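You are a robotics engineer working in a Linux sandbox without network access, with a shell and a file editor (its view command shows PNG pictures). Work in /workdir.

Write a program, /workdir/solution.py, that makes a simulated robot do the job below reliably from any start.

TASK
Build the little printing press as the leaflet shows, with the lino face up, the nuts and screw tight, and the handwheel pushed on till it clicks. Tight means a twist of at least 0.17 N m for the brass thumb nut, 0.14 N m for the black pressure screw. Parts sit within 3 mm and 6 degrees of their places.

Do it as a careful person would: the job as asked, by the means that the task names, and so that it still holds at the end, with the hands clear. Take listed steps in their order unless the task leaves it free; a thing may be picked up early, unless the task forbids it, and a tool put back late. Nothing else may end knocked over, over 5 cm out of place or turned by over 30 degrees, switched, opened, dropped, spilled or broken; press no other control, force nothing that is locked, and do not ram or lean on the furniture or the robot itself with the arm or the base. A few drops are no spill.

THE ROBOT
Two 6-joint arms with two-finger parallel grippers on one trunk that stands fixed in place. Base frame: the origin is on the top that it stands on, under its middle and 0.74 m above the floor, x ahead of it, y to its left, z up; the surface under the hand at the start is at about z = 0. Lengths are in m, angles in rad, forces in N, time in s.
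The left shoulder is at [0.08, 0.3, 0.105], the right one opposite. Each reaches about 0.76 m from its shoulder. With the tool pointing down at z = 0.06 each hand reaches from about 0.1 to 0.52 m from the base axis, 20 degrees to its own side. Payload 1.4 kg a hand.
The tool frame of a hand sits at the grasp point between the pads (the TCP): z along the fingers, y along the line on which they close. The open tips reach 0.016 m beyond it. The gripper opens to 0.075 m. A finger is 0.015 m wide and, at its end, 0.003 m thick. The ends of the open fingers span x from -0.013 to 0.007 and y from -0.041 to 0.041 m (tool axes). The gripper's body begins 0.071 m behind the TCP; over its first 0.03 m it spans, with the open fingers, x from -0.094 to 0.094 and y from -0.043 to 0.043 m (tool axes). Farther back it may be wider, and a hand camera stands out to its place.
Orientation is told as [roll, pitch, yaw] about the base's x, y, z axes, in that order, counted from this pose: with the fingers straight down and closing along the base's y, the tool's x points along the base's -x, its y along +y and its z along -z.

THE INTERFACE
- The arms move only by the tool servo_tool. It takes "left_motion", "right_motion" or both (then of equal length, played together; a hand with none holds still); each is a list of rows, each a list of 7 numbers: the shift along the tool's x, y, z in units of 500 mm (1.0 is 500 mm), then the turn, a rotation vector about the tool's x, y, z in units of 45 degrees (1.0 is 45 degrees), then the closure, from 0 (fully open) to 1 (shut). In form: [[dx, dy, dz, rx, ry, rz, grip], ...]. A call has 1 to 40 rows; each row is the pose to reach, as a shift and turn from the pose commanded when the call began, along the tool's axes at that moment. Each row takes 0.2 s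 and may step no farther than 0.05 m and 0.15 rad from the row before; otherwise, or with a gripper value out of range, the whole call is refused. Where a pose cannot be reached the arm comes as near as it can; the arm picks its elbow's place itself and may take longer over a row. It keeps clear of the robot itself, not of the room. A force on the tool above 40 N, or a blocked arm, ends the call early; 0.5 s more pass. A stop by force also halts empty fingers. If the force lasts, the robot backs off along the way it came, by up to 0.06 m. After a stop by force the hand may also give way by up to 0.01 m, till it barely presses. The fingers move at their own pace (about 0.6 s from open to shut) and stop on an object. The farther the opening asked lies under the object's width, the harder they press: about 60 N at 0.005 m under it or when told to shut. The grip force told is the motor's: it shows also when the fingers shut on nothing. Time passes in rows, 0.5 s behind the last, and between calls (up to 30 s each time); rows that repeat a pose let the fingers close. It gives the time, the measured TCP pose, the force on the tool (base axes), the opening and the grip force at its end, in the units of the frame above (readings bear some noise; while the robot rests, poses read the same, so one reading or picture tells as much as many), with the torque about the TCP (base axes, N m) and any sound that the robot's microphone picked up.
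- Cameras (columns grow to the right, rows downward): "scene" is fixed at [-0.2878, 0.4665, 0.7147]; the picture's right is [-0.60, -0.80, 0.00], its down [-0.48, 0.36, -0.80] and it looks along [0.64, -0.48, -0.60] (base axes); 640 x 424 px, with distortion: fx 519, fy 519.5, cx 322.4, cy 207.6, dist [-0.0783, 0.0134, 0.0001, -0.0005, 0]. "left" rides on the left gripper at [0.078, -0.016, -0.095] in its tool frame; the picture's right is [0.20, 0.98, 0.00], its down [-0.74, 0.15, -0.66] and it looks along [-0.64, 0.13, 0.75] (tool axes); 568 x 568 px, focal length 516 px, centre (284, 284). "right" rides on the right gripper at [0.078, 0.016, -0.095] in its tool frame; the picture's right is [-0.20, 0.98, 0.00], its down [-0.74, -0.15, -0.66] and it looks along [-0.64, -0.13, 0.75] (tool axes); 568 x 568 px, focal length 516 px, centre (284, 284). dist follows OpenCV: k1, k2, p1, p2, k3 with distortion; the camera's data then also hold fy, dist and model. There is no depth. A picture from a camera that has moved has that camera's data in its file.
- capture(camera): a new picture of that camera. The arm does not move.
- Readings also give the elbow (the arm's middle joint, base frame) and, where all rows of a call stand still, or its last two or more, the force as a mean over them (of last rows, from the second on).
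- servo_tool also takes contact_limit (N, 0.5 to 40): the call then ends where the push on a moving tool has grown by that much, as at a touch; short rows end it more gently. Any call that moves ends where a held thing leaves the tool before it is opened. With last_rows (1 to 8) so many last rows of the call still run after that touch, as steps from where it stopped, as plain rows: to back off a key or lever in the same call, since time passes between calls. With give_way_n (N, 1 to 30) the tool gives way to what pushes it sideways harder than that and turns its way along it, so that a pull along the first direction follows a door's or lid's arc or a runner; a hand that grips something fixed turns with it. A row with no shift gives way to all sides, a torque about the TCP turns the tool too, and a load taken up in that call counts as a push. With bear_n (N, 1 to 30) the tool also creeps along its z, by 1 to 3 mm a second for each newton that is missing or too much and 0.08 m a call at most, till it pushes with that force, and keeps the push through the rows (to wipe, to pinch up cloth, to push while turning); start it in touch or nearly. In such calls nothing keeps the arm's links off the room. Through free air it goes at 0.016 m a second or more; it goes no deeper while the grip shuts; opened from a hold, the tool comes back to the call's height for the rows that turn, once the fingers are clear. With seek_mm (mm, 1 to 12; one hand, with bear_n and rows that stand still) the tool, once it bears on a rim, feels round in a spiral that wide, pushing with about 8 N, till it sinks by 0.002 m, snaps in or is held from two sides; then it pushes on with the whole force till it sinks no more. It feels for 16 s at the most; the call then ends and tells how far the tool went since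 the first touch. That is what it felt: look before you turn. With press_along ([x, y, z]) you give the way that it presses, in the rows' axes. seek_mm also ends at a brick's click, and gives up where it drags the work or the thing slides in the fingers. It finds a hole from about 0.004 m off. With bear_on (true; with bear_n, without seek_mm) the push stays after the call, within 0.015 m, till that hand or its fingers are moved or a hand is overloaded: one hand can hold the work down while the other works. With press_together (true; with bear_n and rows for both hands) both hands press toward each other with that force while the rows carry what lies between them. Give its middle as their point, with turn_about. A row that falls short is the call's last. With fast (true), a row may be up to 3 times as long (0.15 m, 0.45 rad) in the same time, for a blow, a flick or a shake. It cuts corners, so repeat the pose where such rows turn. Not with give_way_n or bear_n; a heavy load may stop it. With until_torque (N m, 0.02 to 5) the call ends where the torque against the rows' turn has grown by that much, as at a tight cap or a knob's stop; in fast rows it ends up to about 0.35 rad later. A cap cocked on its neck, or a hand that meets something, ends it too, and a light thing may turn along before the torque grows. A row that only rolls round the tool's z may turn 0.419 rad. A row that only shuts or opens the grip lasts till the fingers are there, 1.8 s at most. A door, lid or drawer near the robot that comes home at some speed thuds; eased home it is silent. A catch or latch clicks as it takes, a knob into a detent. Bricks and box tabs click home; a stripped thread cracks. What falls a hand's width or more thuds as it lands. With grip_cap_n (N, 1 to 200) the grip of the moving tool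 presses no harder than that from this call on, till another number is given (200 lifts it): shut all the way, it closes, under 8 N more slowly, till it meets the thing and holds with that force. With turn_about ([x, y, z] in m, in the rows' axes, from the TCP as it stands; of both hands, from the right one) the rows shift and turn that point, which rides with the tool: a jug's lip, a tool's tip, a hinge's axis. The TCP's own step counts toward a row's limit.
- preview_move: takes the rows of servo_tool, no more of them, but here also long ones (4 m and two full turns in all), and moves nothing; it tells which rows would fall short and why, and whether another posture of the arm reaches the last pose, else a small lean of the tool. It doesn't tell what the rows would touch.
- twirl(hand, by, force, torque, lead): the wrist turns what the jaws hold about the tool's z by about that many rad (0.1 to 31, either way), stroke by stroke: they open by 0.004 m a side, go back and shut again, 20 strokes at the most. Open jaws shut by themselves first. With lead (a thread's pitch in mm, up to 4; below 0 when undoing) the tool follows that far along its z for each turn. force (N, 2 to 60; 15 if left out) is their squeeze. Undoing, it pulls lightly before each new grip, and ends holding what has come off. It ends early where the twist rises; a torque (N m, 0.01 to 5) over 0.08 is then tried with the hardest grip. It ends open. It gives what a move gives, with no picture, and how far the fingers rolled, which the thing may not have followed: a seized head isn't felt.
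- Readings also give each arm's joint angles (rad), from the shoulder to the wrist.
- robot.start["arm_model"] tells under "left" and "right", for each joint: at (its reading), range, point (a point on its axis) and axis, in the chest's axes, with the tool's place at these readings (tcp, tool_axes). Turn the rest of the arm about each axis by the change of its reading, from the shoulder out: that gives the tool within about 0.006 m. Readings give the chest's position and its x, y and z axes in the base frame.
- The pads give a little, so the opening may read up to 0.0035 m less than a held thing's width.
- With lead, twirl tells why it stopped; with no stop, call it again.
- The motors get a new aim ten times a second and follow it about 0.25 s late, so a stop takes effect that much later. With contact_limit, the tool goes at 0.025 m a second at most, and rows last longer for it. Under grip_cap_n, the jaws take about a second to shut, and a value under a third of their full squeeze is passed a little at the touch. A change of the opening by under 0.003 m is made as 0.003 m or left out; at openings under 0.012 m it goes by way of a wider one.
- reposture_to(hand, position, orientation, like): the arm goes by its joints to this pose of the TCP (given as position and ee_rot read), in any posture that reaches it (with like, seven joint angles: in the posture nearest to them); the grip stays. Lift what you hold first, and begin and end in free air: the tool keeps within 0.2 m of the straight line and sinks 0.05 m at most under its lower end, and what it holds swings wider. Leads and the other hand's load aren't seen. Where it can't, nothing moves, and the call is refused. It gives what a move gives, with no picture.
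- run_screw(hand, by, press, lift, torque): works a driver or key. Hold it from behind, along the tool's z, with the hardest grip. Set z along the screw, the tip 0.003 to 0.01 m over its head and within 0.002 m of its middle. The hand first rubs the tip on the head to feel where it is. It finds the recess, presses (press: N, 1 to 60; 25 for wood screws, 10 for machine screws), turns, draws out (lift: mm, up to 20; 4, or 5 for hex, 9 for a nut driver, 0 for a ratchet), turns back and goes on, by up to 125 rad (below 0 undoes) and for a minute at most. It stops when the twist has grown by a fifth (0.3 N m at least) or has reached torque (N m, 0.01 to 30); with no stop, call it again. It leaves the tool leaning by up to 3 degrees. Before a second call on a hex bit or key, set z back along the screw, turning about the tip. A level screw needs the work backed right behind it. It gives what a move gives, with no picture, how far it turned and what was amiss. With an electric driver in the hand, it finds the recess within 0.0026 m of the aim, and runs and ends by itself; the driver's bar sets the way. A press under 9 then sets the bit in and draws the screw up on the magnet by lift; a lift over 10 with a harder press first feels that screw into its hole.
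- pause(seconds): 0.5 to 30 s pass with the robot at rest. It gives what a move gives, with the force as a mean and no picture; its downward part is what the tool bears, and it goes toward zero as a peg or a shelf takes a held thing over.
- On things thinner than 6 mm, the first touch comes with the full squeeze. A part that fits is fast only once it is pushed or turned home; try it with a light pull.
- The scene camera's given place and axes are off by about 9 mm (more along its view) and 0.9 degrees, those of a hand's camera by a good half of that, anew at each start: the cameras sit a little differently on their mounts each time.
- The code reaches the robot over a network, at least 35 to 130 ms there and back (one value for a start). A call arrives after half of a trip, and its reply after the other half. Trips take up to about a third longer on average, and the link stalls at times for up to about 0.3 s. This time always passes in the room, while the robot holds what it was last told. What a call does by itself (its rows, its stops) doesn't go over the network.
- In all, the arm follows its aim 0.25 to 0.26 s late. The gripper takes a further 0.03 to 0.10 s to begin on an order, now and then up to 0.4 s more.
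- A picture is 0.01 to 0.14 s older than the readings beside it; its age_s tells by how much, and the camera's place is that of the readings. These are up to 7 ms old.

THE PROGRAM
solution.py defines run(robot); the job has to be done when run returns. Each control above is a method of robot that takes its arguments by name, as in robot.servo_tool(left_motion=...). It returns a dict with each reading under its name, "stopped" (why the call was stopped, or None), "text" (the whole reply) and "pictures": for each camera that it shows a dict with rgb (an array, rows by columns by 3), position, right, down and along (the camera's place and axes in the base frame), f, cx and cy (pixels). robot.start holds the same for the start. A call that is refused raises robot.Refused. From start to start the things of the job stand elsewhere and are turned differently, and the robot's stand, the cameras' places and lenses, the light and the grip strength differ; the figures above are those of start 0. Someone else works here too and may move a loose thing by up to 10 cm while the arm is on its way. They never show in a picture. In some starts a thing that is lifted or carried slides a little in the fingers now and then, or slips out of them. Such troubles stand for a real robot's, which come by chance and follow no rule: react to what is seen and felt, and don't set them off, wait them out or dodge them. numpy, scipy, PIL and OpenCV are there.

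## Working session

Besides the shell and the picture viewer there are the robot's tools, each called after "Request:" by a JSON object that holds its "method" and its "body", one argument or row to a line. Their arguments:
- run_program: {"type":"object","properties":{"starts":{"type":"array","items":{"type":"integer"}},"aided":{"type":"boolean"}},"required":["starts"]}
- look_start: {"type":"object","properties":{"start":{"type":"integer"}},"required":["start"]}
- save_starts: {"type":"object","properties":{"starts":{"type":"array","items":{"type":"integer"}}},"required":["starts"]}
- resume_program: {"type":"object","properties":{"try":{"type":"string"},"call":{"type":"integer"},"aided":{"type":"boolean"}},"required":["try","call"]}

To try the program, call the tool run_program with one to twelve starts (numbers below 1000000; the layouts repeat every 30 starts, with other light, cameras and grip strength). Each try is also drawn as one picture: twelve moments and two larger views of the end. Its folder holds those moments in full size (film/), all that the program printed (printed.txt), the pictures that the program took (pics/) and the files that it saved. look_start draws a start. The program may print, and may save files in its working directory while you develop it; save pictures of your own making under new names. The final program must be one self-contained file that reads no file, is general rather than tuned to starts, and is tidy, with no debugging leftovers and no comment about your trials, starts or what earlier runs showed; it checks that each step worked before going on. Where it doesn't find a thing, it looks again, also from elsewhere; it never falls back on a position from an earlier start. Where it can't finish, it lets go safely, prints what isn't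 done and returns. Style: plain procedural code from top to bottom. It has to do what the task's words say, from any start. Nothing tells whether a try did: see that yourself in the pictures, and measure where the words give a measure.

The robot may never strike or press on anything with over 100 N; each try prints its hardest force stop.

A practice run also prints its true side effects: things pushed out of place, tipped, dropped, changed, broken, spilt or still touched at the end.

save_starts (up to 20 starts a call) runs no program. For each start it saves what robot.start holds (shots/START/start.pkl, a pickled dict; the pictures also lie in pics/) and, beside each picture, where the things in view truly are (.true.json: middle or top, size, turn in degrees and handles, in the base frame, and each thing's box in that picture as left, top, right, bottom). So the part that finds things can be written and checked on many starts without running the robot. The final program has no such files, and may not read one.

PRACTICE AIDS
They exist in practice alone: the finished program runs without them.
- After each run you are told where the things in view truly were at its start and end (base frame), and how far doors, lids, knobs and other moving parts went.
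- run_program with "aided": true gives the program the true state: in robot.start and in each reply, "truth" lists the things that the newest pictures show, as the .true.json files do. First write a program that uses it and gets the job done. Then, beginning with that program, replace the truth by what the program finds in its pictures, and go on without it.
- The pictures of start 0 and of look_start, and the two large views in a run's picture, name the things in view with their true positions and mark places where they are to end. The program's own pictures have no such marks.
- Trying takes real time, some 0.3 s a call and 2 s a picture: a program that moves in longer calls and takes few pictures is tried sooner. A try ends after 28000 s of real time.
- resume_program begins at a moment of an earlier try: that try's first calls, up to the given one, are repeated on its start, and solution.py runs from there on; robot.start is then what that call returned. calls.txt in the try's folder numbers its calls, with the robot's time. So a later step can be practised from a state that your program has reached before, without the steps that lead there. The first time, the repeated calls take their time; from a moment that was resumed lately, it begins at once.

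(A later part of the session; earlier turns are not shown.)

```bash
cd /workdir; wc -l src/*.py; cat src/a_geometry.py src/b_shapes.py
```

```text
   218 src/a_geometry.py
   187 src/b_shapes.py
   162 src/c_vision.py
   142 src/c_with_search.py
   149 src/d_arms.py
   228 src/e_motion.py
   226 src/f_looking.py
   196 src/g_finding.py
   210 src/h_planning.py
   390 src/i_handling.py
    71 src/j_screwing.py
    38 src/j_wheel.py
    65 src/k_job.py
    41 src/z_run.py
  2323 total
"""Builds the little printing press with both arms.

The hand cameras find the parts by matching their shapes. Pictures of the press frame
calibrate the arms. Each part is taken with a grasp that also suits its place, lined up
by sight, set in and checked. Poses are 4 x 4 matrices in metres; shapes are given in mm.
"""
import functools
import itertools
from types import SimpleNamespace as Record

import cv2
import numpy as np
from scipy.optimize import least_squares
from scipy.sparse.csgraph import dijkstra
from scipy.spatial import ConvexHull

X, Y, Z = np.eye(3)
MM = 0.001
PI = np.pi
HERE = np.eye(4)
invert = np.linalg.inv


class Trouble(Exception):
    """A step did not work out."""


FAULTS = (Trouble, ValueError, IndexError, cv2.error)


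def manages(action, *arguments):
    """Tells whether an action works out, and prints why if not."""
    try:
        action(*arguments)
    except FAULTS as trouble:
        print(trouble)
        return False
    return True


# ---------------------------------------------------------------- poses

def rigid(turn=(0, 0, 0), shift=(0, 0, 0)):
    pose = np.eye(4)
    pose[:3, :3] = cv2.Rodrigues(np.array(turn, float))[0]
    pose[:3, 3] = shift
    return pose


def moved(shift):
    return rigid(shift=shift)


def from_axes(x, y, z, origin):
    pose = np.eye(4)
    left, _, right = np.linalg.svd(np.array([x, y, z], float).T)
    pose[:3, :3], pose[:3, 3] = left @ right, origin
    return pose


def apply(pose, points):
    return points @ pose[:3, :3].T + pose[:3, 3]


def apply_all(poses, points):
    return points @ np.swapaxes(poses[:, :3, :3], 1, 2) + poses[:, None, :3, 3]


def twist(pose):
    """The shift and the rotation vector of a pose."""
    return np.concatenate([pose[:3, 3], cv2.Rodrigues(pose[:3, :3])[0].ravel()])


def untwist(step):
    return rigid(step[3:], step[:3])


def adjoint(pose):
    """Carries a small twist from a pose's own axes to those that the pose is given in."""
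    carry = np.zeros((6, 6))
    carry[:3, :3] = carry[3:, 3:] = pose[:3, :3]
    carry[:3, 3:] = np.cross(pose[:3, 3], pose[:3, :3].T).T
    return carry


def turned_about(point, turn):
    return moved(point) @ rigid(turn) @ moved(-np.asarray(point))


def length(vectors):
    return np.sqrt(np.sum(np.square(vectors), axis=-1))


def unit(vectors):
    return vectors / (length(vectors)[..., None] + 1e-12)


def angle_between(a, b):
    return np.arccos(np.clip(np.sum(unit(a) * unit(b), axis=-1), -1, 1))


# ---------------------------------------------------------------- shapes made of convex solids

def box(xs, ys, zs):
    return np.array(list(itertools.product(xs, ys, zs)), float)


def stack(*layers):
    """A solid through rectangles, each given as (xs, ys, z)."""
    return np.vstack([box(xs, ys, [z]) for xs, ys, z in layers])


def lathe(profile, axis=Z, origin=(0, 0, 0), sides=32):
    """A round solid from (radius, height) pairs."""
    turns = np.arange(sides)[:, None] * 2 * PI / sides
    circle = np.cos(turns) * np.roll(axis, 1) + np.sin(turns) * np.roll(axis, 2)
    return np.vstack([radius * circle + height * axis + origin for radius, height in profile])


def both(size):
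    return -size, size


def mirrored(solids, *axes):
    for axis in axes:
        solids = solids + [solid * (1 - 2 * axis) for solid in solids]
    return solids


def depth(shape, points):
    """How far points lie outside the shape (below zero: inside)."""
    heights = points @ shape.planes[:, :3].T + shape.planes[:, 3]
    return np.maximum.reduceat(heights, shape.first, axis=1).min(1)


def edge_samples(corners, hull, step):
    """Rows of point, direction and the two face normals along a solid's edges."""
    rows = []
    normals = hull.equations[:, :3]
    for face, (triangle, neighbours) in enumerate(zip(hull.simplices, hull.neighbors)):
        for k, other in enumerate(neighbours):
            if other > face and normals[face] @ normals[other] < 0.9999:
                a, b = corners[np.delete(triangle, k)]
                count = max(1, round(length(b - a) / step))
                shares = (np.arange(count)[:, None] + 0.5) / count
                rest = np.concatenate([unit(b - a), normals[face], normals[other]])
                rows.append(np.hstack([a + shares * (b - a), np.tile(rest, (count, 1))]))
    return np.vstack(rows)


def skin_samples(corners, hull, spacing):
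    """Rows of point and normal, strewn evenly over a solid's faces."""
    triangles = corners[hull.simplices]
    areas = length(np.cross(triangles[:, 1] - triangles[:, 0], triangles[:, 2] - triangles[:, 0])) / 2
    chance = np.random.default_rng(0)
    faces = chance.choice(len(areas), int(areas.sum() / spacing ** 2) + 1, p=areas / areas.sum())
    shares = chance.dirichlet([2, 2, 2], len(faces))
    return np.hstack([np.einsum("nk,nkd->nd", shares, triangles[faces]), hull.equations[faces, :3]])


def make_shape(painted, rings=(), step=2.0, rough=0):
    """painted: {tint: solids}. rings: (centre, radius, normal) of circles seen on its faces. rough: how deep its knurls are."""
    tints = [tint for tint in painted for _ in painted[tint]]
    solids = [solid * MM for tint in painted for solid in painted[tint]]
    hulls = [ConvexHull(solid) for solid in solids]
    planes = [np.unique(hull.equations.round(6), axis=0) for hull in hulls]
    corners = np.vstack(solids)
    shape = Record(solids=solids, corners=corners, low=corners.min(0), high=corners.max(0),
                   planes=np.vstack(planes), first=np.cumsum([0] + [len(p) for p in planes[:-1]]),
                   outlines={}, rough=rough * MM)
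    shape.centre = (shape.low + shape.high) / 2
    shape.radius = length(corners - shape.centre).max()

    edges = np.vstack([edge_samples(solid, hull, step * MM) for solid, hull in zip(solids, hulls)])
    at, one, two = edges[:, :3], edges[:, 6:9], edges[:, 9:12]
    left, right, over = (depth(shape, at + 0.2 * MM * unit(way)) < 0 for way in (one - two, two - one, one + two))
    sharp = np.sum(one * two, axis=1) < 0.92
    keep = np.where(sharp, np.where(over, left ^ right, ~(left ^ right)), ~over)
    edges, sharp = edges[keep], sharp[keep]
    shape.hull_points = np.vstack([edges[:, :3], corners])
    for centre, radius, normal in rings:
        spokes = lathe([(1, 0)], np.abs(normal), sides=max(12, int(2 * PI * radius / step)))
        normals = np.tile(normal, (len(spokes), 2))
        edges = np.vstack([edges, np.hstack([(centre + radius * spokes) * MM, np.cross(normal, spokes), normals])])
        sharp = np.append(sharp, np.ones(len(spokes), bool))
    shape.edges, shape.sharp = edges, sharp

    skins = [skin_samples(solid, hull, shape.radius / 7) for solid, hull in zip(solids, hulls)]
    skin, tint = np.vstack(skins), np.repeat(tints, [len(rows) for rows in skins])
    outside = depth(shape, skin[:, :3] + 0.3 * MM * skin[:, 3:]) > 0
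    shape.skin, shape.tint = skin[outside], tint[outside]
    points = np.vstack([shape.hull_points, shape.skin[:, :3]])
    shape.cloud = points[np.unique((points / min(0.018, shape.radius / 3)).round(), axis=0, return_index=True)[1]]
    return shape


def hidden(shape, eye, points, swell=-0.05 * MM):
    """Which points the shape, grown by swell, hides from the eye (all in the shape's axes)."""
    rays = points - eye
    reach = length(rays)[:, None]
    slope = (rays / reach) @ shape.planes[:, :3].T
    meets = (swell - shape.planes[:, :3] @ eye - shape.planes[:, 3]) / np.where(np.abs(slope) < 1e-9, 1e-9, slope)
    enter = np.maximum.reduceat(np.where(slope < -1e-9, meets, 0), shape.first, axis=1)
    leave = np.minimum.reduceat(np.where(slope >= -1e-9, meets, 9), shape.first, axis=1)
    return ((enter < leave) & (enter < reach - 0.7 * MM)).any(1)


def gap(shape, pose, other, other_pose, far=0.02):
    """The clearance between two shapes, told up to far."""
    if length(apply(pose, shape.centre) - apply(other_pose, other.centre)) > shape.radius + other.radius + far:
        return far
    relative = invert(pose) @ other_pose
    for body, points in ((shape, apply(relative, other.hull_points)), (other, apply(invert(relative), shape.hull_points))):
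        near = points[((points > body.low - far) & (points < body.high + far)).all(1)]
        if len(near):
            far = min(far, depth(body, near).min())
    return far


# ---------------------------------------------------------------- the press and its parts
# Every part is drawn as it sits in the press: x along the bed, y along the rollers, z up.

STUDS = [np.array([-18.5, 41, 0]), np.array([18.5, -41, 0])]


def frame_shape():
    post = np.vstack([stack(((10.6, 41.8), (35.2, 46.9), 11.7), ((11.6, 26), (35.2, 46.9), 121.9)),
                      box([10.6], (35.2, 46.9), [120])])
    legs = [box(xs, (18.9, 25.3), (11.7, 43.3)) for xs in ((20.2, 29.9), (69.5, 79))]
    guide = stack(((15, 26.2), (29.6, 35.2), 44.1), ((15, 26.2), (29.6, 35.2), 58.8), ((15, 26.2), (34, 35.2), 62.5))
    studs = [lathe([(2.95, 121.9), (2.95, 145.3), (2, 146.2)], origin=stud, sides=16) for stud in STUDS]
    return make_shape({
        "green": [box(both(85), both(55.9), (1.3, 11.7))] + mirrored([post] + legs, X, Y)
        + mirrored([box(both(10.6), (35.2, 46.9), (11.7, 21.6))], Y),
        "steel": mirrored([box((16.9, 82.1), (18, 26.2), (43.3, 50))], X, Y) + studs,
        "bronze": mirrored([guide], X, Y)}, step=3)


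def board_shape():
    """The parts board with its wooden rests, in the frame's axes."""
    rests = mirrored([box((-80, 40), (371, 380), (0, 15))], Y) + [box((80, 102), (154, 176), (0, 23.3))]
    rests += [box((48.5, 92), (y - 4, y + 4), (0, 9.5)) for y in (-167, -223)]
    for (x, half), y in itertools.product(((-30, 16), (-120, 11)), (-154, -236)):
        rests += [box((x - half, x + half), (y - 4, y + 4), (0, 10))]
        rests += [box((x + side * half, x + side * (half - 5.2)), (y - 4, y + 4), (10, 20.4)) for side in (-1, 1)]
    rests += [box((-82, -26), ys, (0, 11)) for ys in ((-305, -299.5), (-325, -319))]
    rests += [box(xs, (-319, -305), (0, 11)) for xs in ((-82, -77), (-31, -26))]
    rests += [box((-40, 60), (276, 324), (0, 9.5)), box((-10, 50), (155, 175), (0, 9.5))]
    return make_shape({"grey": [box((-170, 130), both(380), (-6, 0))], "wood": rests}, step=5)


def surroundings_shape():
    """Room to keep out of, in the frame's axes: the leaflet, the wall and the goods beside the board."""
    return make_shape({"grey": [stack(((153, 400), (-200, 320), -6), ((275, 400), (-200, 320), 270)),
                                box((350, 400), both(800), (-6, 700)), box((220, 400), both(800), (-6, 30)),
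                                box((-200, 50), (-800, -437), (-6, 40)), box((120, 400), (600, 800), (-6, 60))]}, step=15)


def bearing_shape():
    foot = stack((both(8.55), both(9), 0), (both(10.06), both(9), 2.5), (both(10.06), both(9), 9.1))
    prong = stack(((5.23, 10.06), both(9), 9.1), ((5.23, 10.06), both(9), 31), ((8, 10.06), both(9), 36))
    flange = stack(((10.06, 14), (7.7, 9), 2.5), ((10.06, 14), (6.25, 9), 5.5), ((10.06, 14), (6.25, 9), 36))
    return make_shape({"bronze": [foot] + mirrored([prong], X) + mirrored([flange], X, Y)}, step=1.5)


def block_shape():
    core = stack((both(8.3), both(4.9), 0), (both(10.06), both(6.25), 2.5), (both(10.06), both(6.25), 16))
    cheek = stack((both(14), (7.7, 9), 5), (both(14), (6.25, 9), 8), (both(14), (6.25, 9), 16))
    return make_shape({"black": [core] + mirrored([cheek], Y)}, step=1.5)


def steel_roller_shape():
    return make_shape({"steel": [lathe([(13, -29), (14, -28), (14, 28), (13, 29)], Y),
                                 lathe([(4, -78), (5, -77), (5, 49), (4, 50)], Y, sides=20)]})


def rubber_roller_shape():
    return make_shape({"black": [lathe([(13.85, -34.5), (13.85, 34.5)], Y)], "steel": [lathe([(10, -47), (10, 47)], Y)]})


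def bed_shape():
    rim = mirrored([box((27.8, 75), both(28.75), (5, 10))], X) + mirrored([box(both(27.8), (22.2, 28.75), (5, 10))], Y)
    return make_shape({"steel": [box(both(75), both(28.75), (0.3, 5))] + rim}, step=2.5)


def lino_shape():
    return make_shape({"wood": [box(both(27), both(21.8), (0.7, 10.5))], "print": [box(both(27), both(21.8), (10.5, 12.8))]})


def yoke_shape():
    return make_shape({"steel": [box(both(14), both(34), (0.2, 9.9))] + mirrored([box(both(8.9), (34, 47), (0.2, 9.9))], Y)})


def bridge_shape():
    holes = [((0, 0, 14), 3.6, Z)] + [(stud + z * Z, 3.2, way * Z) for stud in STUDS for z, way in ((9.9, 1), (0, -1))]
    return make_shape({"green": [box(both(26), both(53), (0, 9.9))], "brass": [lathe([(9.1, 9.9), (9.1, 14)], sides=24)]}, holes)


def nut_shape():
    return make_shape({"brass": [lathe([(7.2, 3), (10.95, 4), (10.95, 13.15), (10.2, 14)]), lathe([(7.2, 0), (7.2, 3)], sides=24)]},
                      [((0, 0, 14), 2.7, Z), ((0, 0, 0), 2.7, -Z)], step=1.5)


def screw_shape():
    return make_shape({"black": [lathe([(4, 34), (14.75, 35.8), (14.75, 46.5), (8, 48)])],
                       "steel": [lathe([(2.6, 0), (3.9, 1.6), (3.9, 34)], sides=20)]}, step=1.5, rough=0.7)


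def wheel_shape():
    disc = lathe([(26, 0), (28, -2), (28, -12), (26, -14)], Y, sides=40)
    return make_shape({"red": [disc]}, [((0, 0, 0), 4.9, Y), ((0, -14, 0), 20.4, -Y), ((0, -14, 0), 9.1, -Y)])


def along(axis, places, start=(0, 0, 0)):
    return [np.add(start, place * axis) for place in places]


def make_kind(name, shape, tint, ups, grips, axis=Z, folds=2, weight=0.5):
    """ups: the ways up that it can rest. grips: (closing axis, width, middles). It looks the same folds times round axis."""
    return Record(name=name, shape=shape, tint=tint, ups=ups, grips=grips, axis=axis, round=folds > 2, weight=weight, grasps=None,
                  twins=np.array([rigid(axis * 2 * PI * k / folds) for k in range(folds)]))


def make_kinds():
    kinds = [
        make_kind("bed", bed_shape(), "steel", [Z], [(Y, 58, along(X, (0, 25, 40, 46, 52, 60), 7 * Z))], weight=3),
        make_kind("bridge", bridge_shape(), "green", [Z, -Z], [(X, 52, box([0], (0, 12, 24), (5, 9)))], weight=2),
        make_kind("steel roller", steel_roller_shape(), "steel", [Z], [(X, 28, along(Y, range(-24, 25, 6)))], Y, 24, 5),
        make_kind("rubber roller", rubber_roller_shape(), "black", [Z], [(X, 28, along(Y, (-16, -8, 0, 8, 16)))], Y, 24, 2),
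        make_kind("yoke", yoke_shape(), "steel", [Z], [(X, 28, along(Y, (0, 10, 20), 6 * Z))], weight=2),
        make_kind("handwheel", wheel_shape(), "red", [Z, Y, -Y],
                  [(X, 56, [(0, -7, 0)]), (Y, 14, [(0, -7, 20)]), (-Y, 14, [(0, -7, 20)])], Y, 24),
        make_kind("lino", lino_shape(), "print", [Z],
                  [(Y, 44, box((0, 10, 17, 22), [0], (9, 12, 15))), (X, 54, box([0], (0, 10), (9, 12)))], weight=0.2),
        make_kind("screw", screw_shape(), "black", [X, Z, -Z],
                  [(X, 30, along(Z, (40, 44))), (X, 8, along(Z, (18, 26))), (Z, 15, [(0, 12, 41)]), (-Z, 15, [(0, 12, 41)])], Z, 24),
        make_kind("bearing", bearing_shape(), "bronze", [Z, Y, X],
                  [(Y, 18, box((0, 7), [0], (8, 19, 29))), (X, 28, along(Z, (12, 20, 28)))]),
        make_kind("block", block_shape(), "black", [Z, Y, X, -Z], [(Y, 18, box((0, 6), [0], (9, 12))), (X, 28, along(Z, (9, 12)))]),
        make_kind("nut", nut_shape(), "brass", [Z, -Z, X, unit(X + Z)],
                  [(X, 22, along(Z, (8, 11))), (Z, 14, [(0, 0, 7)]), (-Z, 14, [(0, 0, 7)])], Z, 24, 0.2)]
    kinds = {kind.name: kind for kind in kinds}
    kinds["rubber roller"].twins = np.vstack([kinds["rubber roller"].twins, rigid(PI * Z) @ kinds["rubber roller"].twins])
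    return kinds


def make_step(name, place, gates, rim, guided, drop, base=None, way=Z, narrow=X + Y, entry=HERE, twist=0):
    """A step of the leaflet: a part's place in the frame, or on a base that is another part. The hand leaves it at entry.

    Heights are in mm out along way from there. The part is lined up at the gates. At the rim it meets a fit that is close
    along the narrow axes. From guided on it gets there alone, and the hand should bring it to within drop.
    A threaded part has to take twist N m."""
    seat = moved(np.multiply(place, MM))
    return Record(name=name, seat=seat, entry=seat @ entry, direct=entry is HERE, gates=np.multiply(gates, MM), rim=rim * MM,
                  guided=guided * MM, drop=drop * MM, base=base, way=way, narrow=narrow, twist=twist)


STEPS = [
    *(make_step("bearing", (0, y, 21.6), (130, 103), 98, 75, 50) for y in (41, -41)),
    make_step("steel roller", (0, 0, 36.2), (130,), 0, 70, 55),
    make_step("bed", (-0.7, 0, 50.3), (102, 16), 12.5, 9, 7, narrow=Y),
    make_step("lino", (-0.7, 0, 55), (76, 9), 5, 3, 0, "bed", narrow=Y, entry=rigid(0.127 * Y, (-0.021, 0, 0.0035))),
    make_step("rubber roller", (0, 0, 82), (83, 56), 49, 35, 25),
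    *(make_step("block", (0, y, 92), (60, 33), 26, 21, 18) for y in (41, -41)),
    make_step("yoke", (0, 0, 108), (44, 17), 14, 11, 9),
    make_step("bridge", (0, 0, 122), (36, 27), 24, 12, 5),
    *(make_step("nut", stud + 131.9 * Z, (21, 11), 7.9, 4.4, 2, entry=moved(6.4 * MM * Z), twist=0.17) for stud in STUDS),
    make_step("screw", (0, 0, 117.9), (28, 13), 10, 5.5, 2, "bridge", entry=moved(8 * MM * Z), twist=0.14),
    make_step("handwheel", (0, -66, 36.2), (28, 15), 11, 6.5, 0, way=-Y, narrow=X + Z)]


# ---------------------------------------------------------------- the hand, in the tool's axes

def finger_solids(opening):
    cuts = [((-4.5, 6.4), (0, 2.7), 16), ((-13.5, 6.8), (0, 4.1), 6), ((-27.4, 7.8), (0, 6.6), -12.6),
            ((-42, 8.8), (0.9, 13.5), -32), ((-66, 13), (0.5, 19), -52)]
    solids = [stack(a, b) for a, b in zip(cuts, cuts[1:])] + [box((-93, 14), (0, 22), (-66, -52))]
    return mirrored([solid + Y * opening / 2 for solid in solids], Y)


@functools.cache
def fingers_shape(opening):
    return make_shape({"black": finger_solids(opening)}, step=1.5)


@functools.cache
def hand_shape(side, opening):
    """The whole hand at an opening in whole mm. side is 1 for the left one and -1 for the right."""
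    camera = np.array([87, -18 * side, -105])
    body = [box((-94, 8), both(44), (-84, -66)), box((-94, -70), both(18), (-110, -84)),
            lathe([(32, -84), (32, -196)], origin=(-44, 0, 0), sides=12),
            np.vstack([box(both(5), both(5), both(5)) + end for end in (camera, (-20, 0, -114))]),
            lathe([(12, -19), (20, -8), (20, 8), (12, 19)], origin=camera, sides=8)]
    return make_shape({"black": finger_solids(opening) + body}, step=4)


@functools.cache
def hand_points(side, width, opening):
    """Points all over a hand whose fingers move between two openings."""
    shapes = [hand_shape(side, opening)] + [fingers_shape(size) for size in (width, (width + opening) // 2)]
    skins = [skin_samples(solid, ConvexHull(solid), 3.5 * MM)[:, :3] for solid in shapes[0].solids]
    points = np.vstack([shapes[0].hull_points] + skins)
    closing = np.vstack([shape.hull_points for shape in shapes[1:]])
    return np.vstack([points[depth(shapes[0], points) > -MM], closing[closing[:, 2] > -0.01], closing[::3]]).astype(np.float32)
```

```bash
cd /workdir; cat src/d_arms.py src/e_motion.py
```

```text
# ---------------------------------------------------------------- the arms' kinematics
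# Joints: base, shoulder, elbow, wrist pitch, wrist yaw, roll. All of this works on stacks of poses, too.

JOINTS = [0, 1, 3, 4, 5, 6]
SHOULDER, UPPER_ARM, FOREARM, WRIST = 0.02 * X, 0.264 * Z, 0.245 * X + 0.06 * Z, -0.074 * Z
TOOL_DOWN = np.diag([-1.0, 1, -1, 1])
FLANGE = moved((-0.044, 0, -0.1663)) @ TOOL_DOWN
ARM_BALLS = [(0, (0, 0, -75), 55), (0, (12, 0, -10), 52), (1, (0, 0, 60), 42), (1, (0, 0, 110), 36), (1, (0, 0, 160), 36),
             (1, (0, 0, 210), 42), (2, (0, 0, 5), 55), (2, (40, 0, 55), 48), (2, (95, 0, 60), 35), (2, (145, 0, 60), 33),
             (2, (195, 0, 60), 35), (3, (0, 0, -5), 48), (3, (68, 0, -74), 44)]
HAND_BALLS = [((-44, 0, -160), 47), ((-48, 0, -115), 42), ((-70, 26, -70), 40), ((-70, -26, -70), 40), ((-14, 26, -66), 42),
              ((-14, -26, -66), 42), ((-10, 36, -18), 24), ((-10, -36, -18), 24), ((-8, 0, -14), 30), ((0, 38, 8), 10),
              ((0, -38, 8), 10), ((35, 0, -110), 18), ((87, 0, -105), 22)]
RADII = np.array([ball[-1] for ball in ARM_BALLS + HAND_BALLS]) * MM
FOOT = np.array([[9, 83, 37, 27], [9, -83, 37, 27]]) * MM
POLE = np.array([[40, 0, 15, 48], [35, 0, 55, 38]] + [[40 - 0.33 * z, 0, z, 26] for z in range(90, 600, 35)]) * MM


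def spin(axis, angles):
    """A stack of turns about coordinate axis 0, 1 or 2."""
    poses = np.zeros(np.shape(angles) + (4, 4)) + np.eye(4)
    i, j = (axis + 1) % 3, (axis + 2) % 3
    poses[..., i, i] = poses[..., j, j] = np.cos(angles)
    poses[..., j, i] = np.sin(angles)
    poses[..., i, j] = -poses[..., j, i]
    return poses


def links(arm, joints):
    """The poses of turret, upper arm, forearm, wrist and tool."""
    q = np.moveaxis(joints, -1, 0)
    turret = moved(arm.base) @ spin(2, q[0])
    upper = turret @ moved(SHOULDER) @ spin(1, q[1])
    fore = upper @ moved(UPPER_ARM) @ spin(1, q[2] - PI / 2)
    wrist = fore @ moved(FOREARM) @ spin(1, q[3] - PI / 2)
    return turret, upper, fore, wrist, wrist @ moved(WRIST) @ spin(0, PI / 2 - q[4]) @ spin(2, -q[5]) @ FLANGE


def solve(arm, tools):
    """The joints that give these tool poses; not a number where the arm is too short."""
    hand = tools @ invert(FLANGE)
    out = hand[..., :3, 3] - arm.base
    base = np.arctan2(out[..., 1], out[..., 0])
    hand = spin(2, -base) @ hand
    pitch = np.arctan2(hand[..., 0, 2], hand[..., 2, 2])
    far = length(out[..., :2]) - SHOULDER[0] - WRIST[2] * np.sin(pitch)
    high = out[..., 2] - WRIST[2] * np.cos(pitch)
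    upper, fore = UPPER_ARM[2], length(FOREARM)
    cosine = (far ** 2 + high ** 2 - upper ** 2 - fore ** 2) / (2 * upper * fore)
    bend = np.arccos(np.where(np.abs(cosine) < 1, cosine, np.nan))
    shoulder = np.arctan2(far, high) - np.arctan2(fore * np.sin(bend), upper + fore * np.cos(bend))
    elbow = bend + np.arctan2(FOREARM[2], FOREARM[0])
    return np.stack([base, shoulder, elbow, pitch + PI - shoulder - elbow, PI / 2 + np.arcsin(hand[..., 1, 2].clip(-1, 1)),
                     np.arctan2(-hand[..., 1, 0], hand[..., 1, 1])], axis=-1)


def joint_errors(errors, joints):
    """How far the joints truly stand from their readings: an offset each, and sag under the arm's weight."""
    q = np.moveaxis(joints, -1, 0)
    hand = 0.15 * np.sin(q[1] + q[2] + q[3])
    fore = hand + 0.25 * np.sin(q[1] + q[2] - 0.24)
    levers = np.stack([0 * hand, fore + 0.26 * np.sin(q[1]), fore, hand, 0.1 * np.cos(q[4]), 0 * hand], axis=-1)
    return errors[:6] + errors[6:12] * levers


def modelled_camera(arm, joints, errors):
    return links(arm, joints + joint_errors(errors, joints))[-1] @ arm.lens @ untwist(errors[12:])


def camera_at(arm, joints):
    """Where the hand's camera truly is at these joint readings. The offset is what the last picture added to the model."""
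    return arm.offset @ modelled_camera(arm, joints, arm.errors)


def tool_at(arm, joints):
    """Where the fingers truly are at these joint readings."""
    return camera_at(arm, joints) @ invert(arm.eye)


def joints_for(arm, tools):
    """The joint readings that truly bring the fingers to these poses."""
    true = solve(arm, invert(arm.offset) @ tools @ arm.eye @ invert(arm.lens @ untwist(arm.errors[12:])))
    return true - joint_errors(arm.errors, true - joint_errors(arm.errors, true))


def balls(arm, joints):
    """The middles of the balls that stand for the arm and its hand."""
    poses = links(arm, joints + joint_errors(arm.errors, joints))
    hand = [(4, np.add(at, -0.2 * arm.side * max(at[0], 0) * Y), radius) for at, radius in HAND_BALLS]
    return np.stack([poses[link][..., :3, :3] @ np.multiply(at, MM) + poses[link][..., :3, 3]
                     for link, at, _ in ARM_BALLS + hand], axis=-2)


def ball_gap(middles, radii, others, other_radii):
    return (length(middles[..., None, :] - others[..., None, :, :]) - radii[:, None] - other_radii).min((-1, -2))


def body_gap(arm, joints, middles):
    """The clearance of an arm's balls from the robot itself, from the table, and from postures in which it was held up."""
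    outer = len(ARM_BALLS) - 1
    own = ball_gap(middles[..., outer:, :], RADII[outer:], middles[..., :6, :], RADII[:6])
    foot = ball_gap(middles[..., outer:, :], RADII[outer:], arm.base * (X + Y) + FOOT[:, :3], FOOT[:, 3])
    pole = ball_gap(middles[..., 4:, :], RADII[4:], POLE[:, :3], POLE[:, 3]) + 0.005
    neighbour = ball_gap(middles[..., outer - 1:, :], RADII[outer - 1:], arm.neighbour, RADII[:7]) - 0.022
    table = (middles[..., 6:outer + 2, 2] - RADII[6:outer + 2]).min(-1)
    bars = 0.15 * length((joints[..., None, :] - arm.bars) * [1, 1, 1, 0.5, 0.5, 0.3]).min(-1, initial=9) - 0.01
    return np.min([own, foot, pole, neighbour, table, bars], axis=0)


def joint_room(arm, joints):
    return np.minimum(joints - arm.limits[:, 0], arm.limits[:, 1] - joints)


def strain(arm, joints, spare=0.03):
    """A cost for postures: it grows near the joints' ends, the body and the other shoulder, and is infinite beyond them."""
    cost, fine = np.full(joints.shape[:-1], np.inf), (joint_room(arm, joints) > spare).all(-1)
    joints = joints[fine]
    middles = balls(arm, joints)
    clearance, apart = body_gap(arm, joints, middles), length(middles[:, 11:14, :2] - arm.neighbour[0, :2]).min(1)
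    cost[fine] = np.where(clearance > 0, 4 * np.exp(-clearance.clip(0) / 0.008) + 3 * np.exp((0.13 - apart) / 0.04)
                          + np.exp(-joint_room(arm, joints) / 0.1).sum(-1) + 0.3 * (joints[:, 4] - PI / 2) ** 2, np.inf)
    return cost


def read_pose(reading, name):
    roll, pitch, yaw = reading[name + "_ee_rot"]
    return rigid(yaw * Z, reading[name + "_position"]) @ rigid(pitch * Y) @ rigid(roll * X) @ TOOL_DOWN


def camera_pose(shot):
    return from_axes(shot["right"], shot["down"], shot["along"], shot["position"])


def make_arm(start, name):
    model = start["arm_model"][name]
    limits = np.array(model["range"])[JOINTS]
    limits[0] = np.sort(limits[0] * model["axis"][0][2])
    limits[2, 0], limits[4] = 0.5, (0.4, PI - 0.4)
    side = 1 if name == "left" else -1
    arm = Record(name=name, side=side, limits=limits, errors=np.zeros(18), sightings=[], droop=np.zeros(6), closure=0,
                 held=None, white=None, offset=np.eye(4), bars=np.zeros((0, 6)),
                 base=np.add(start["chest position"], [*model["point"][0][:2], model["point"][1][2]]),
                 lens=invert(read_pose(start, name)) @ camera_pose(start["pictures"][name]))
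    arm.eye = arm.lens
    arm.rest = solve(arm, moved((0.24, 0.41 * side, 0.2)) @ rigid(0.55 * side * Z) @ rigid(-0.3 * Y) @ TOOL_DOWN)
    arm.neighbour = balls(arm, arm.rest)[:7] * (1 - 2 * Y)
    return arm


# ---------------------------------------------------------------- commanding the arms
# A joint trails its command by its friction (the play) and by its load (the droop).

world = Record(clicked=False)
PLAY = np.array([5, 8, 10, 9, 7, 7]) * 0.001
STIFFNESS = np.array([80, 80, 80, 10, 10, 4])
FULL_OPENING = 0.075


def other(arm):
    return world.arms[arm is world.arms[0]]


def take(reading):
    for arm in world.arms:
        arm.joints = solve(arm, read_pose(reading, arm.name))
        arm.opening = reading[arm.name + "_gripper_width"]
        if arm.held:
            arm.held.pose = tool_at(arm, arm.joints) @ invert(arm.held.grasp)
    world.reading = reading
    world.clicked |= any(word in reading["text"].partition("heard:")[2] for word in ("click", "snap"))


def check_hold(arm):
    part = arm.held
    if part and arm.opening < part.width * MM * 0.75 - 2 * MM:
        arm.held = None
        forget(part)
        set_fingers(arm, FULL_OPENING / 3)
        raise Trouble("the %s slipped out of the fingers" % part.kind.name)


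def send(arm, aims, **options):
    """Plays commanded postures as rows, and tells whether all of them were followed."""
    for first in range(0, len(aims), 24):
        batch = np.array(aims[first:first + 24])
        steps = [twist(pose) for pose in invert(links(arm, arm.aim)[-1]) @ links(arm, batch)[-1]]
        rows = [[*(step[:3] / 0.5).tolist(), *(step[3:] / (PI / 4)).tolist(), float(arm.closure)] for step in steps]
        try:
            take(world.robot.servo_tool(**{arm.name + "_motion": rows}, **options))
        except world.robot.Refused as refusal:
            raise Trouble("a move was refused: %s" % refusal)
        short = world.reading["stopped"] or "out of reach" in world.reading["text"]
        if "would meet" in world.reading["text"]:
            arm.bars = np.vstack([arm.bars, arm.joints])
        arm.aim, arm.droop = (arm.joints, np.zeros(6)) if short else (batch[-1], arm.droop)
        check_hold(arm)
        if short:
            return False
    return True


def spaced(arm, start, end, shift, turn):
    """Postures from after start to end, so that the tool steps no farther than shift and turn."""
    tools = links(arm, np.linspace(start, end, 11))[-1]
    steps = np.array([twist(invert(a) @ b) for a, b in zip(tools, tools[1:])])
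    count = int(10 * max(length(steps[:, :3]).max() / shift, length(steps[:, 3:]).max() / turn)) + 1
    return list(np.linspace(start, end, count + 1)[1:])


def line_to(arm, tool, shift=0.01, turn=0.06):
    """Postures along the straight line from the fingers to a pose."""
    here = tool_at(arm, arm.joints)
    step = twist(invert(here) @ tool)
    count = int(max(length(step[:3]) / shift, length(step[3:]) / turn)) + 1
    return postures_for(arm, [here @ untwist(step * (k + 1) / count) for k in range(count)])


def postures_for(arm, tools):
    postures = joints_for(arm, np.array(tools))
    if not np.isfinite(postures).all():
        raise Trouble("the %s arm is too short" % arm.name)
    return postures.clip(arm.limits[:, 0] + 0.025, arm.limits[:, 1] - 0.025)


def follow(arm, postures, **options):
    """Goes through postures, with each joint's command ahead by its play."""
    aims = postures + arm.droop + PLAY * np.tanh(np.diff(np.vstack([arm.joints, postures]), axis=0) / 0.002)
    return send(arm, spaced(arm, arm.aim, aims[0], 0.045, 0.14) + list(aims[1:]), **options)


def lead_for(arm, point, force):
    """How far the joints' commands have to lead for the hand to push on one of its points with a force."""
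    places = apply_all(tool_at(arm, arm.joints + 1e-4 * np.eye(7)[:, :6]), point[None])[:, 0]
    return (places[:6] - places[6]) / 1e-4 @ force / STIFFNESS


def learn_droop(arm, posture, gain):
    arm.droop = np.clip(arm.droop + gain * (posture - arm.joints), -0.03, 0.03)


def glide(arm, tool, free=True, lead=0):
    """Goes straight to a pose with a fading tremble that frees the joints from their friction, and then takes up a lead.

    Free air tells the droop. Gives the shift from that pose to where the fingers end."""
    postures = line_to(arm, tool, 0.01 if free else 0.003)
    ways = PLAY * np.array(list(itertools.product((1, -1), repeat=6)))
    tips = links(arm, postures[-1] + np.vstack([ways, np.zeros(6)]))[-1][:, :3, 3]
    sizes = np.concatenate([np.full(len(postures), 2.6), np.geomspace(3.2, 0.9, 14), [0]])
    tremble = (sizes * (-1) ** np.arange(len(sizes)))[:, None] * ways[length(tips[:-1] - tips[-1]).argmin()]
    aims = np.vstack([postures, postures[-1] + lead * ramp(np.arange(15), 1, 9)[:, None]]) + arm.droop + tremble
    if send(arm, spaced(arm, arm.aim, aims[0], 0.045, 0.14) + list(aims[1:])) and free:
        learn_droop(arm, postures[-1], 0.9 if len(postures) > 1 else 0.5)
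    return tool_at(arm, arm.joints)[:3, 3] - tool[:3, 3]


def advance(arm, tool):
    """Goes straight on to a pose in short strides, till something is in the way. Gives how far short it ends."""
    way = unit(tool[:3, 3] - tool_at(arm, arm.joints)[:3, 3])
    postures = line_to(arm, tool, 0.006)
    for stride in np.array_split(postures, (len(postures) + 3) // 4):
        follow(arm, stride)
        if (tool_at(arm, stride[-1]) - tool_at(arm, arm.joints))[:3, 3] @ way > 5 * MM:
            break
    return (tool - tool_at(arm, arm.joints))[:3, 3] @ way


def relax(arm):
    """Stops pushing, and stays."""
    send(arm, spaced(arm, arm.aim, arm.joints + arm.droop, 0.02, 0.1))


def set_fingers(arm, opening, squeeze=200):
    arm.closure = np.clip(1 - opening / FULL_OPENING, 0, 1)
    send(arm, [arm.aim] * (3 if squeeze == 200 else 5), grip_cap_n=squeeze)


# ---------------------------------------------------------------- finding a free way

def without(things, others):
    return [thing for thing in things if not any(thing is other for other in others)]


def obstacles(apart):
    return without(world.fixtures + world.parts, [apart])


def hand_of(arm):
    return hand_shape(arm.side, 5 * round(arm.opening / 0.005))


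def clearance(arm, joints, far=0.05):
    """For a stack of postures: how far arm, hand and load keep from everything else, and their lowest points."""
    middles = balls(arm, joints)
    tools = tool_at(arm, joints)
    others = np.vstack([balls(other(arm), other(arm).joints), POLE[:, :3], middles[0, :1]])
    sizes = np.concatenate([RADII, POLE[:, 3], RADII[:1]])
    room = np.minimum(body_gap(arm, joints, middles) + 0.01, ball_gap(middles, RADII, others[:len(RADII)], RADII) - 0.008)
    points = apply_all(tools, hand_of(arm).cloud)
    if arm.held:
        load = apply_all(tools @ invert(arm.held.grasp), arm.held.shape.cloud)
        room = np.minimum(room, ball_gap(load, np.zeros(load.shape[1]), others, sizes))
        points = np.hstack([points, load])
    lowest = points[..., 2].min(1)
    radii = np.concatenate([RADII[6:len(ARM_BALLS)], np.zeros(points.shape[1])])
    points = np.hstack([middles[:, 6:len(ARM_BALLS)], points])
    for thing in obstacles(arm.held):
        local = apply(invert(thing.pose), points)
        outside = np.maximum(thing.shape.low - local, local - thing.shape.high).max(-1) - radii
        near = outside < far
        if near.any():
            outside[near] = depth(thing.shape, local[near]) - np.broadcast_to(radii, near.shape)[near]
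            room = np.minimum(room, outside.min(1))
    return np.minimum(room, far), lowest


def route(arm, goal):
    """Postures that lead to the goal, clear of everything and high over the table; none if there is no way."""
    ends = np.array([arm.joints, goal])
    room, low = clearance(arm, ends)
    places = tool_at(arm, ends)
    if room[1] < -0.005:
        return []

    def free(joints):
        away = length(tool_at(arm, joints)[:, None, :3, 3] - places[:, :3, 3])
        clear, lowest = clearance(arm, joints)
        return ((clear > np.minimum(world.margin, (room - 0.002 + 0.15 * away).min(1)))
                & (lowest > np.minimum(0.07 + world.margin, (low - 0.002 + 0.4 * away).min(1))))

    nodes = [ends - lift * np.eye(6)[1] for lift in (0.1, 0.2, 0.35, 0.5, 0.7)]
    for step in (0.03, 0.06, 0.1):
        nodes += [joints_for(arm, places @ moved(-step * Z)), joints_for(arm, moved(step * Z) @ places)]
    shares = world.chance.uniform(size=(150, 1))
    nodes.append(ends[0] + shares * (ends[1] - ends[0]) + world.chance.normal((0, -0.4, 0, 0, 0, 0), 0.35, (150, 6)))
    nodes = np.vstack(nodes)
    nodes = nodes[np.isfinite(nodes).all(1)].clip(arm.limits[:, 0] + 0.04, arm.limits[:, 1] - 0.04)
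    nodes = np.vstack([ends, nodes[free(nodes)]])
    costs = length((nodes[:, None] - nodes) * [1, 1, 1, 0.7, 0.7, 0.4]) + 0.1
    checked = set()
    for _ in range(400):
        before = dijkstra(costs, indices=1, return_predecessors=True)[1]
        if before[0] < 0:
            break
        path = [0]
        while path[-1] != 1:
            path.append(before[path[-1]])
        for leg in zip(path, path[1:]):
            if leg not in checked and not free(np.array(spaced(arm, *nodes[list(leg)], 0.012, 0.06))).all():
                costs[leg] = costs[leg[::-1]] = np.inf
                break
            checked.add(leg)
        else:
            return nodes[path[1:]]
    return []


def travel(arm, goal):
    """Goes to a posture. Where the hand is hemmed in it rises, where it is held up it backs off, and it tries another way."""
    for _ in range(3):
        postures, arm.offset = [arm.joints], np.eye(4)
        for posture in route(arm, goal):
            postures += spaced(arm, postures[-1], posture, 0.035, 0.11)
        if len(postures) > 1 and follow(arm, np.array(postures[1:])):
            return learn_droop(arm, goal, 0.5)
        back = postures[:length(postures - arm.joints).argmin()][:-4:-1]
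        if back:
            follow(arm, np.array(spaced(arm, arm.joints, back[0], 0.035, 0.11) + back[1:]))
        else:
            withdraw(arm, 0.05)
    raise Trouble("the %s arm finds no free way" % arm.name)


def park(arm):
    """Draws an arm with an empty hand back to its own side."""
    if np.abs(arm.joints - arm.rest).max() > 0.1 and not arm.held:
        travel(arm, arm.rest)
```

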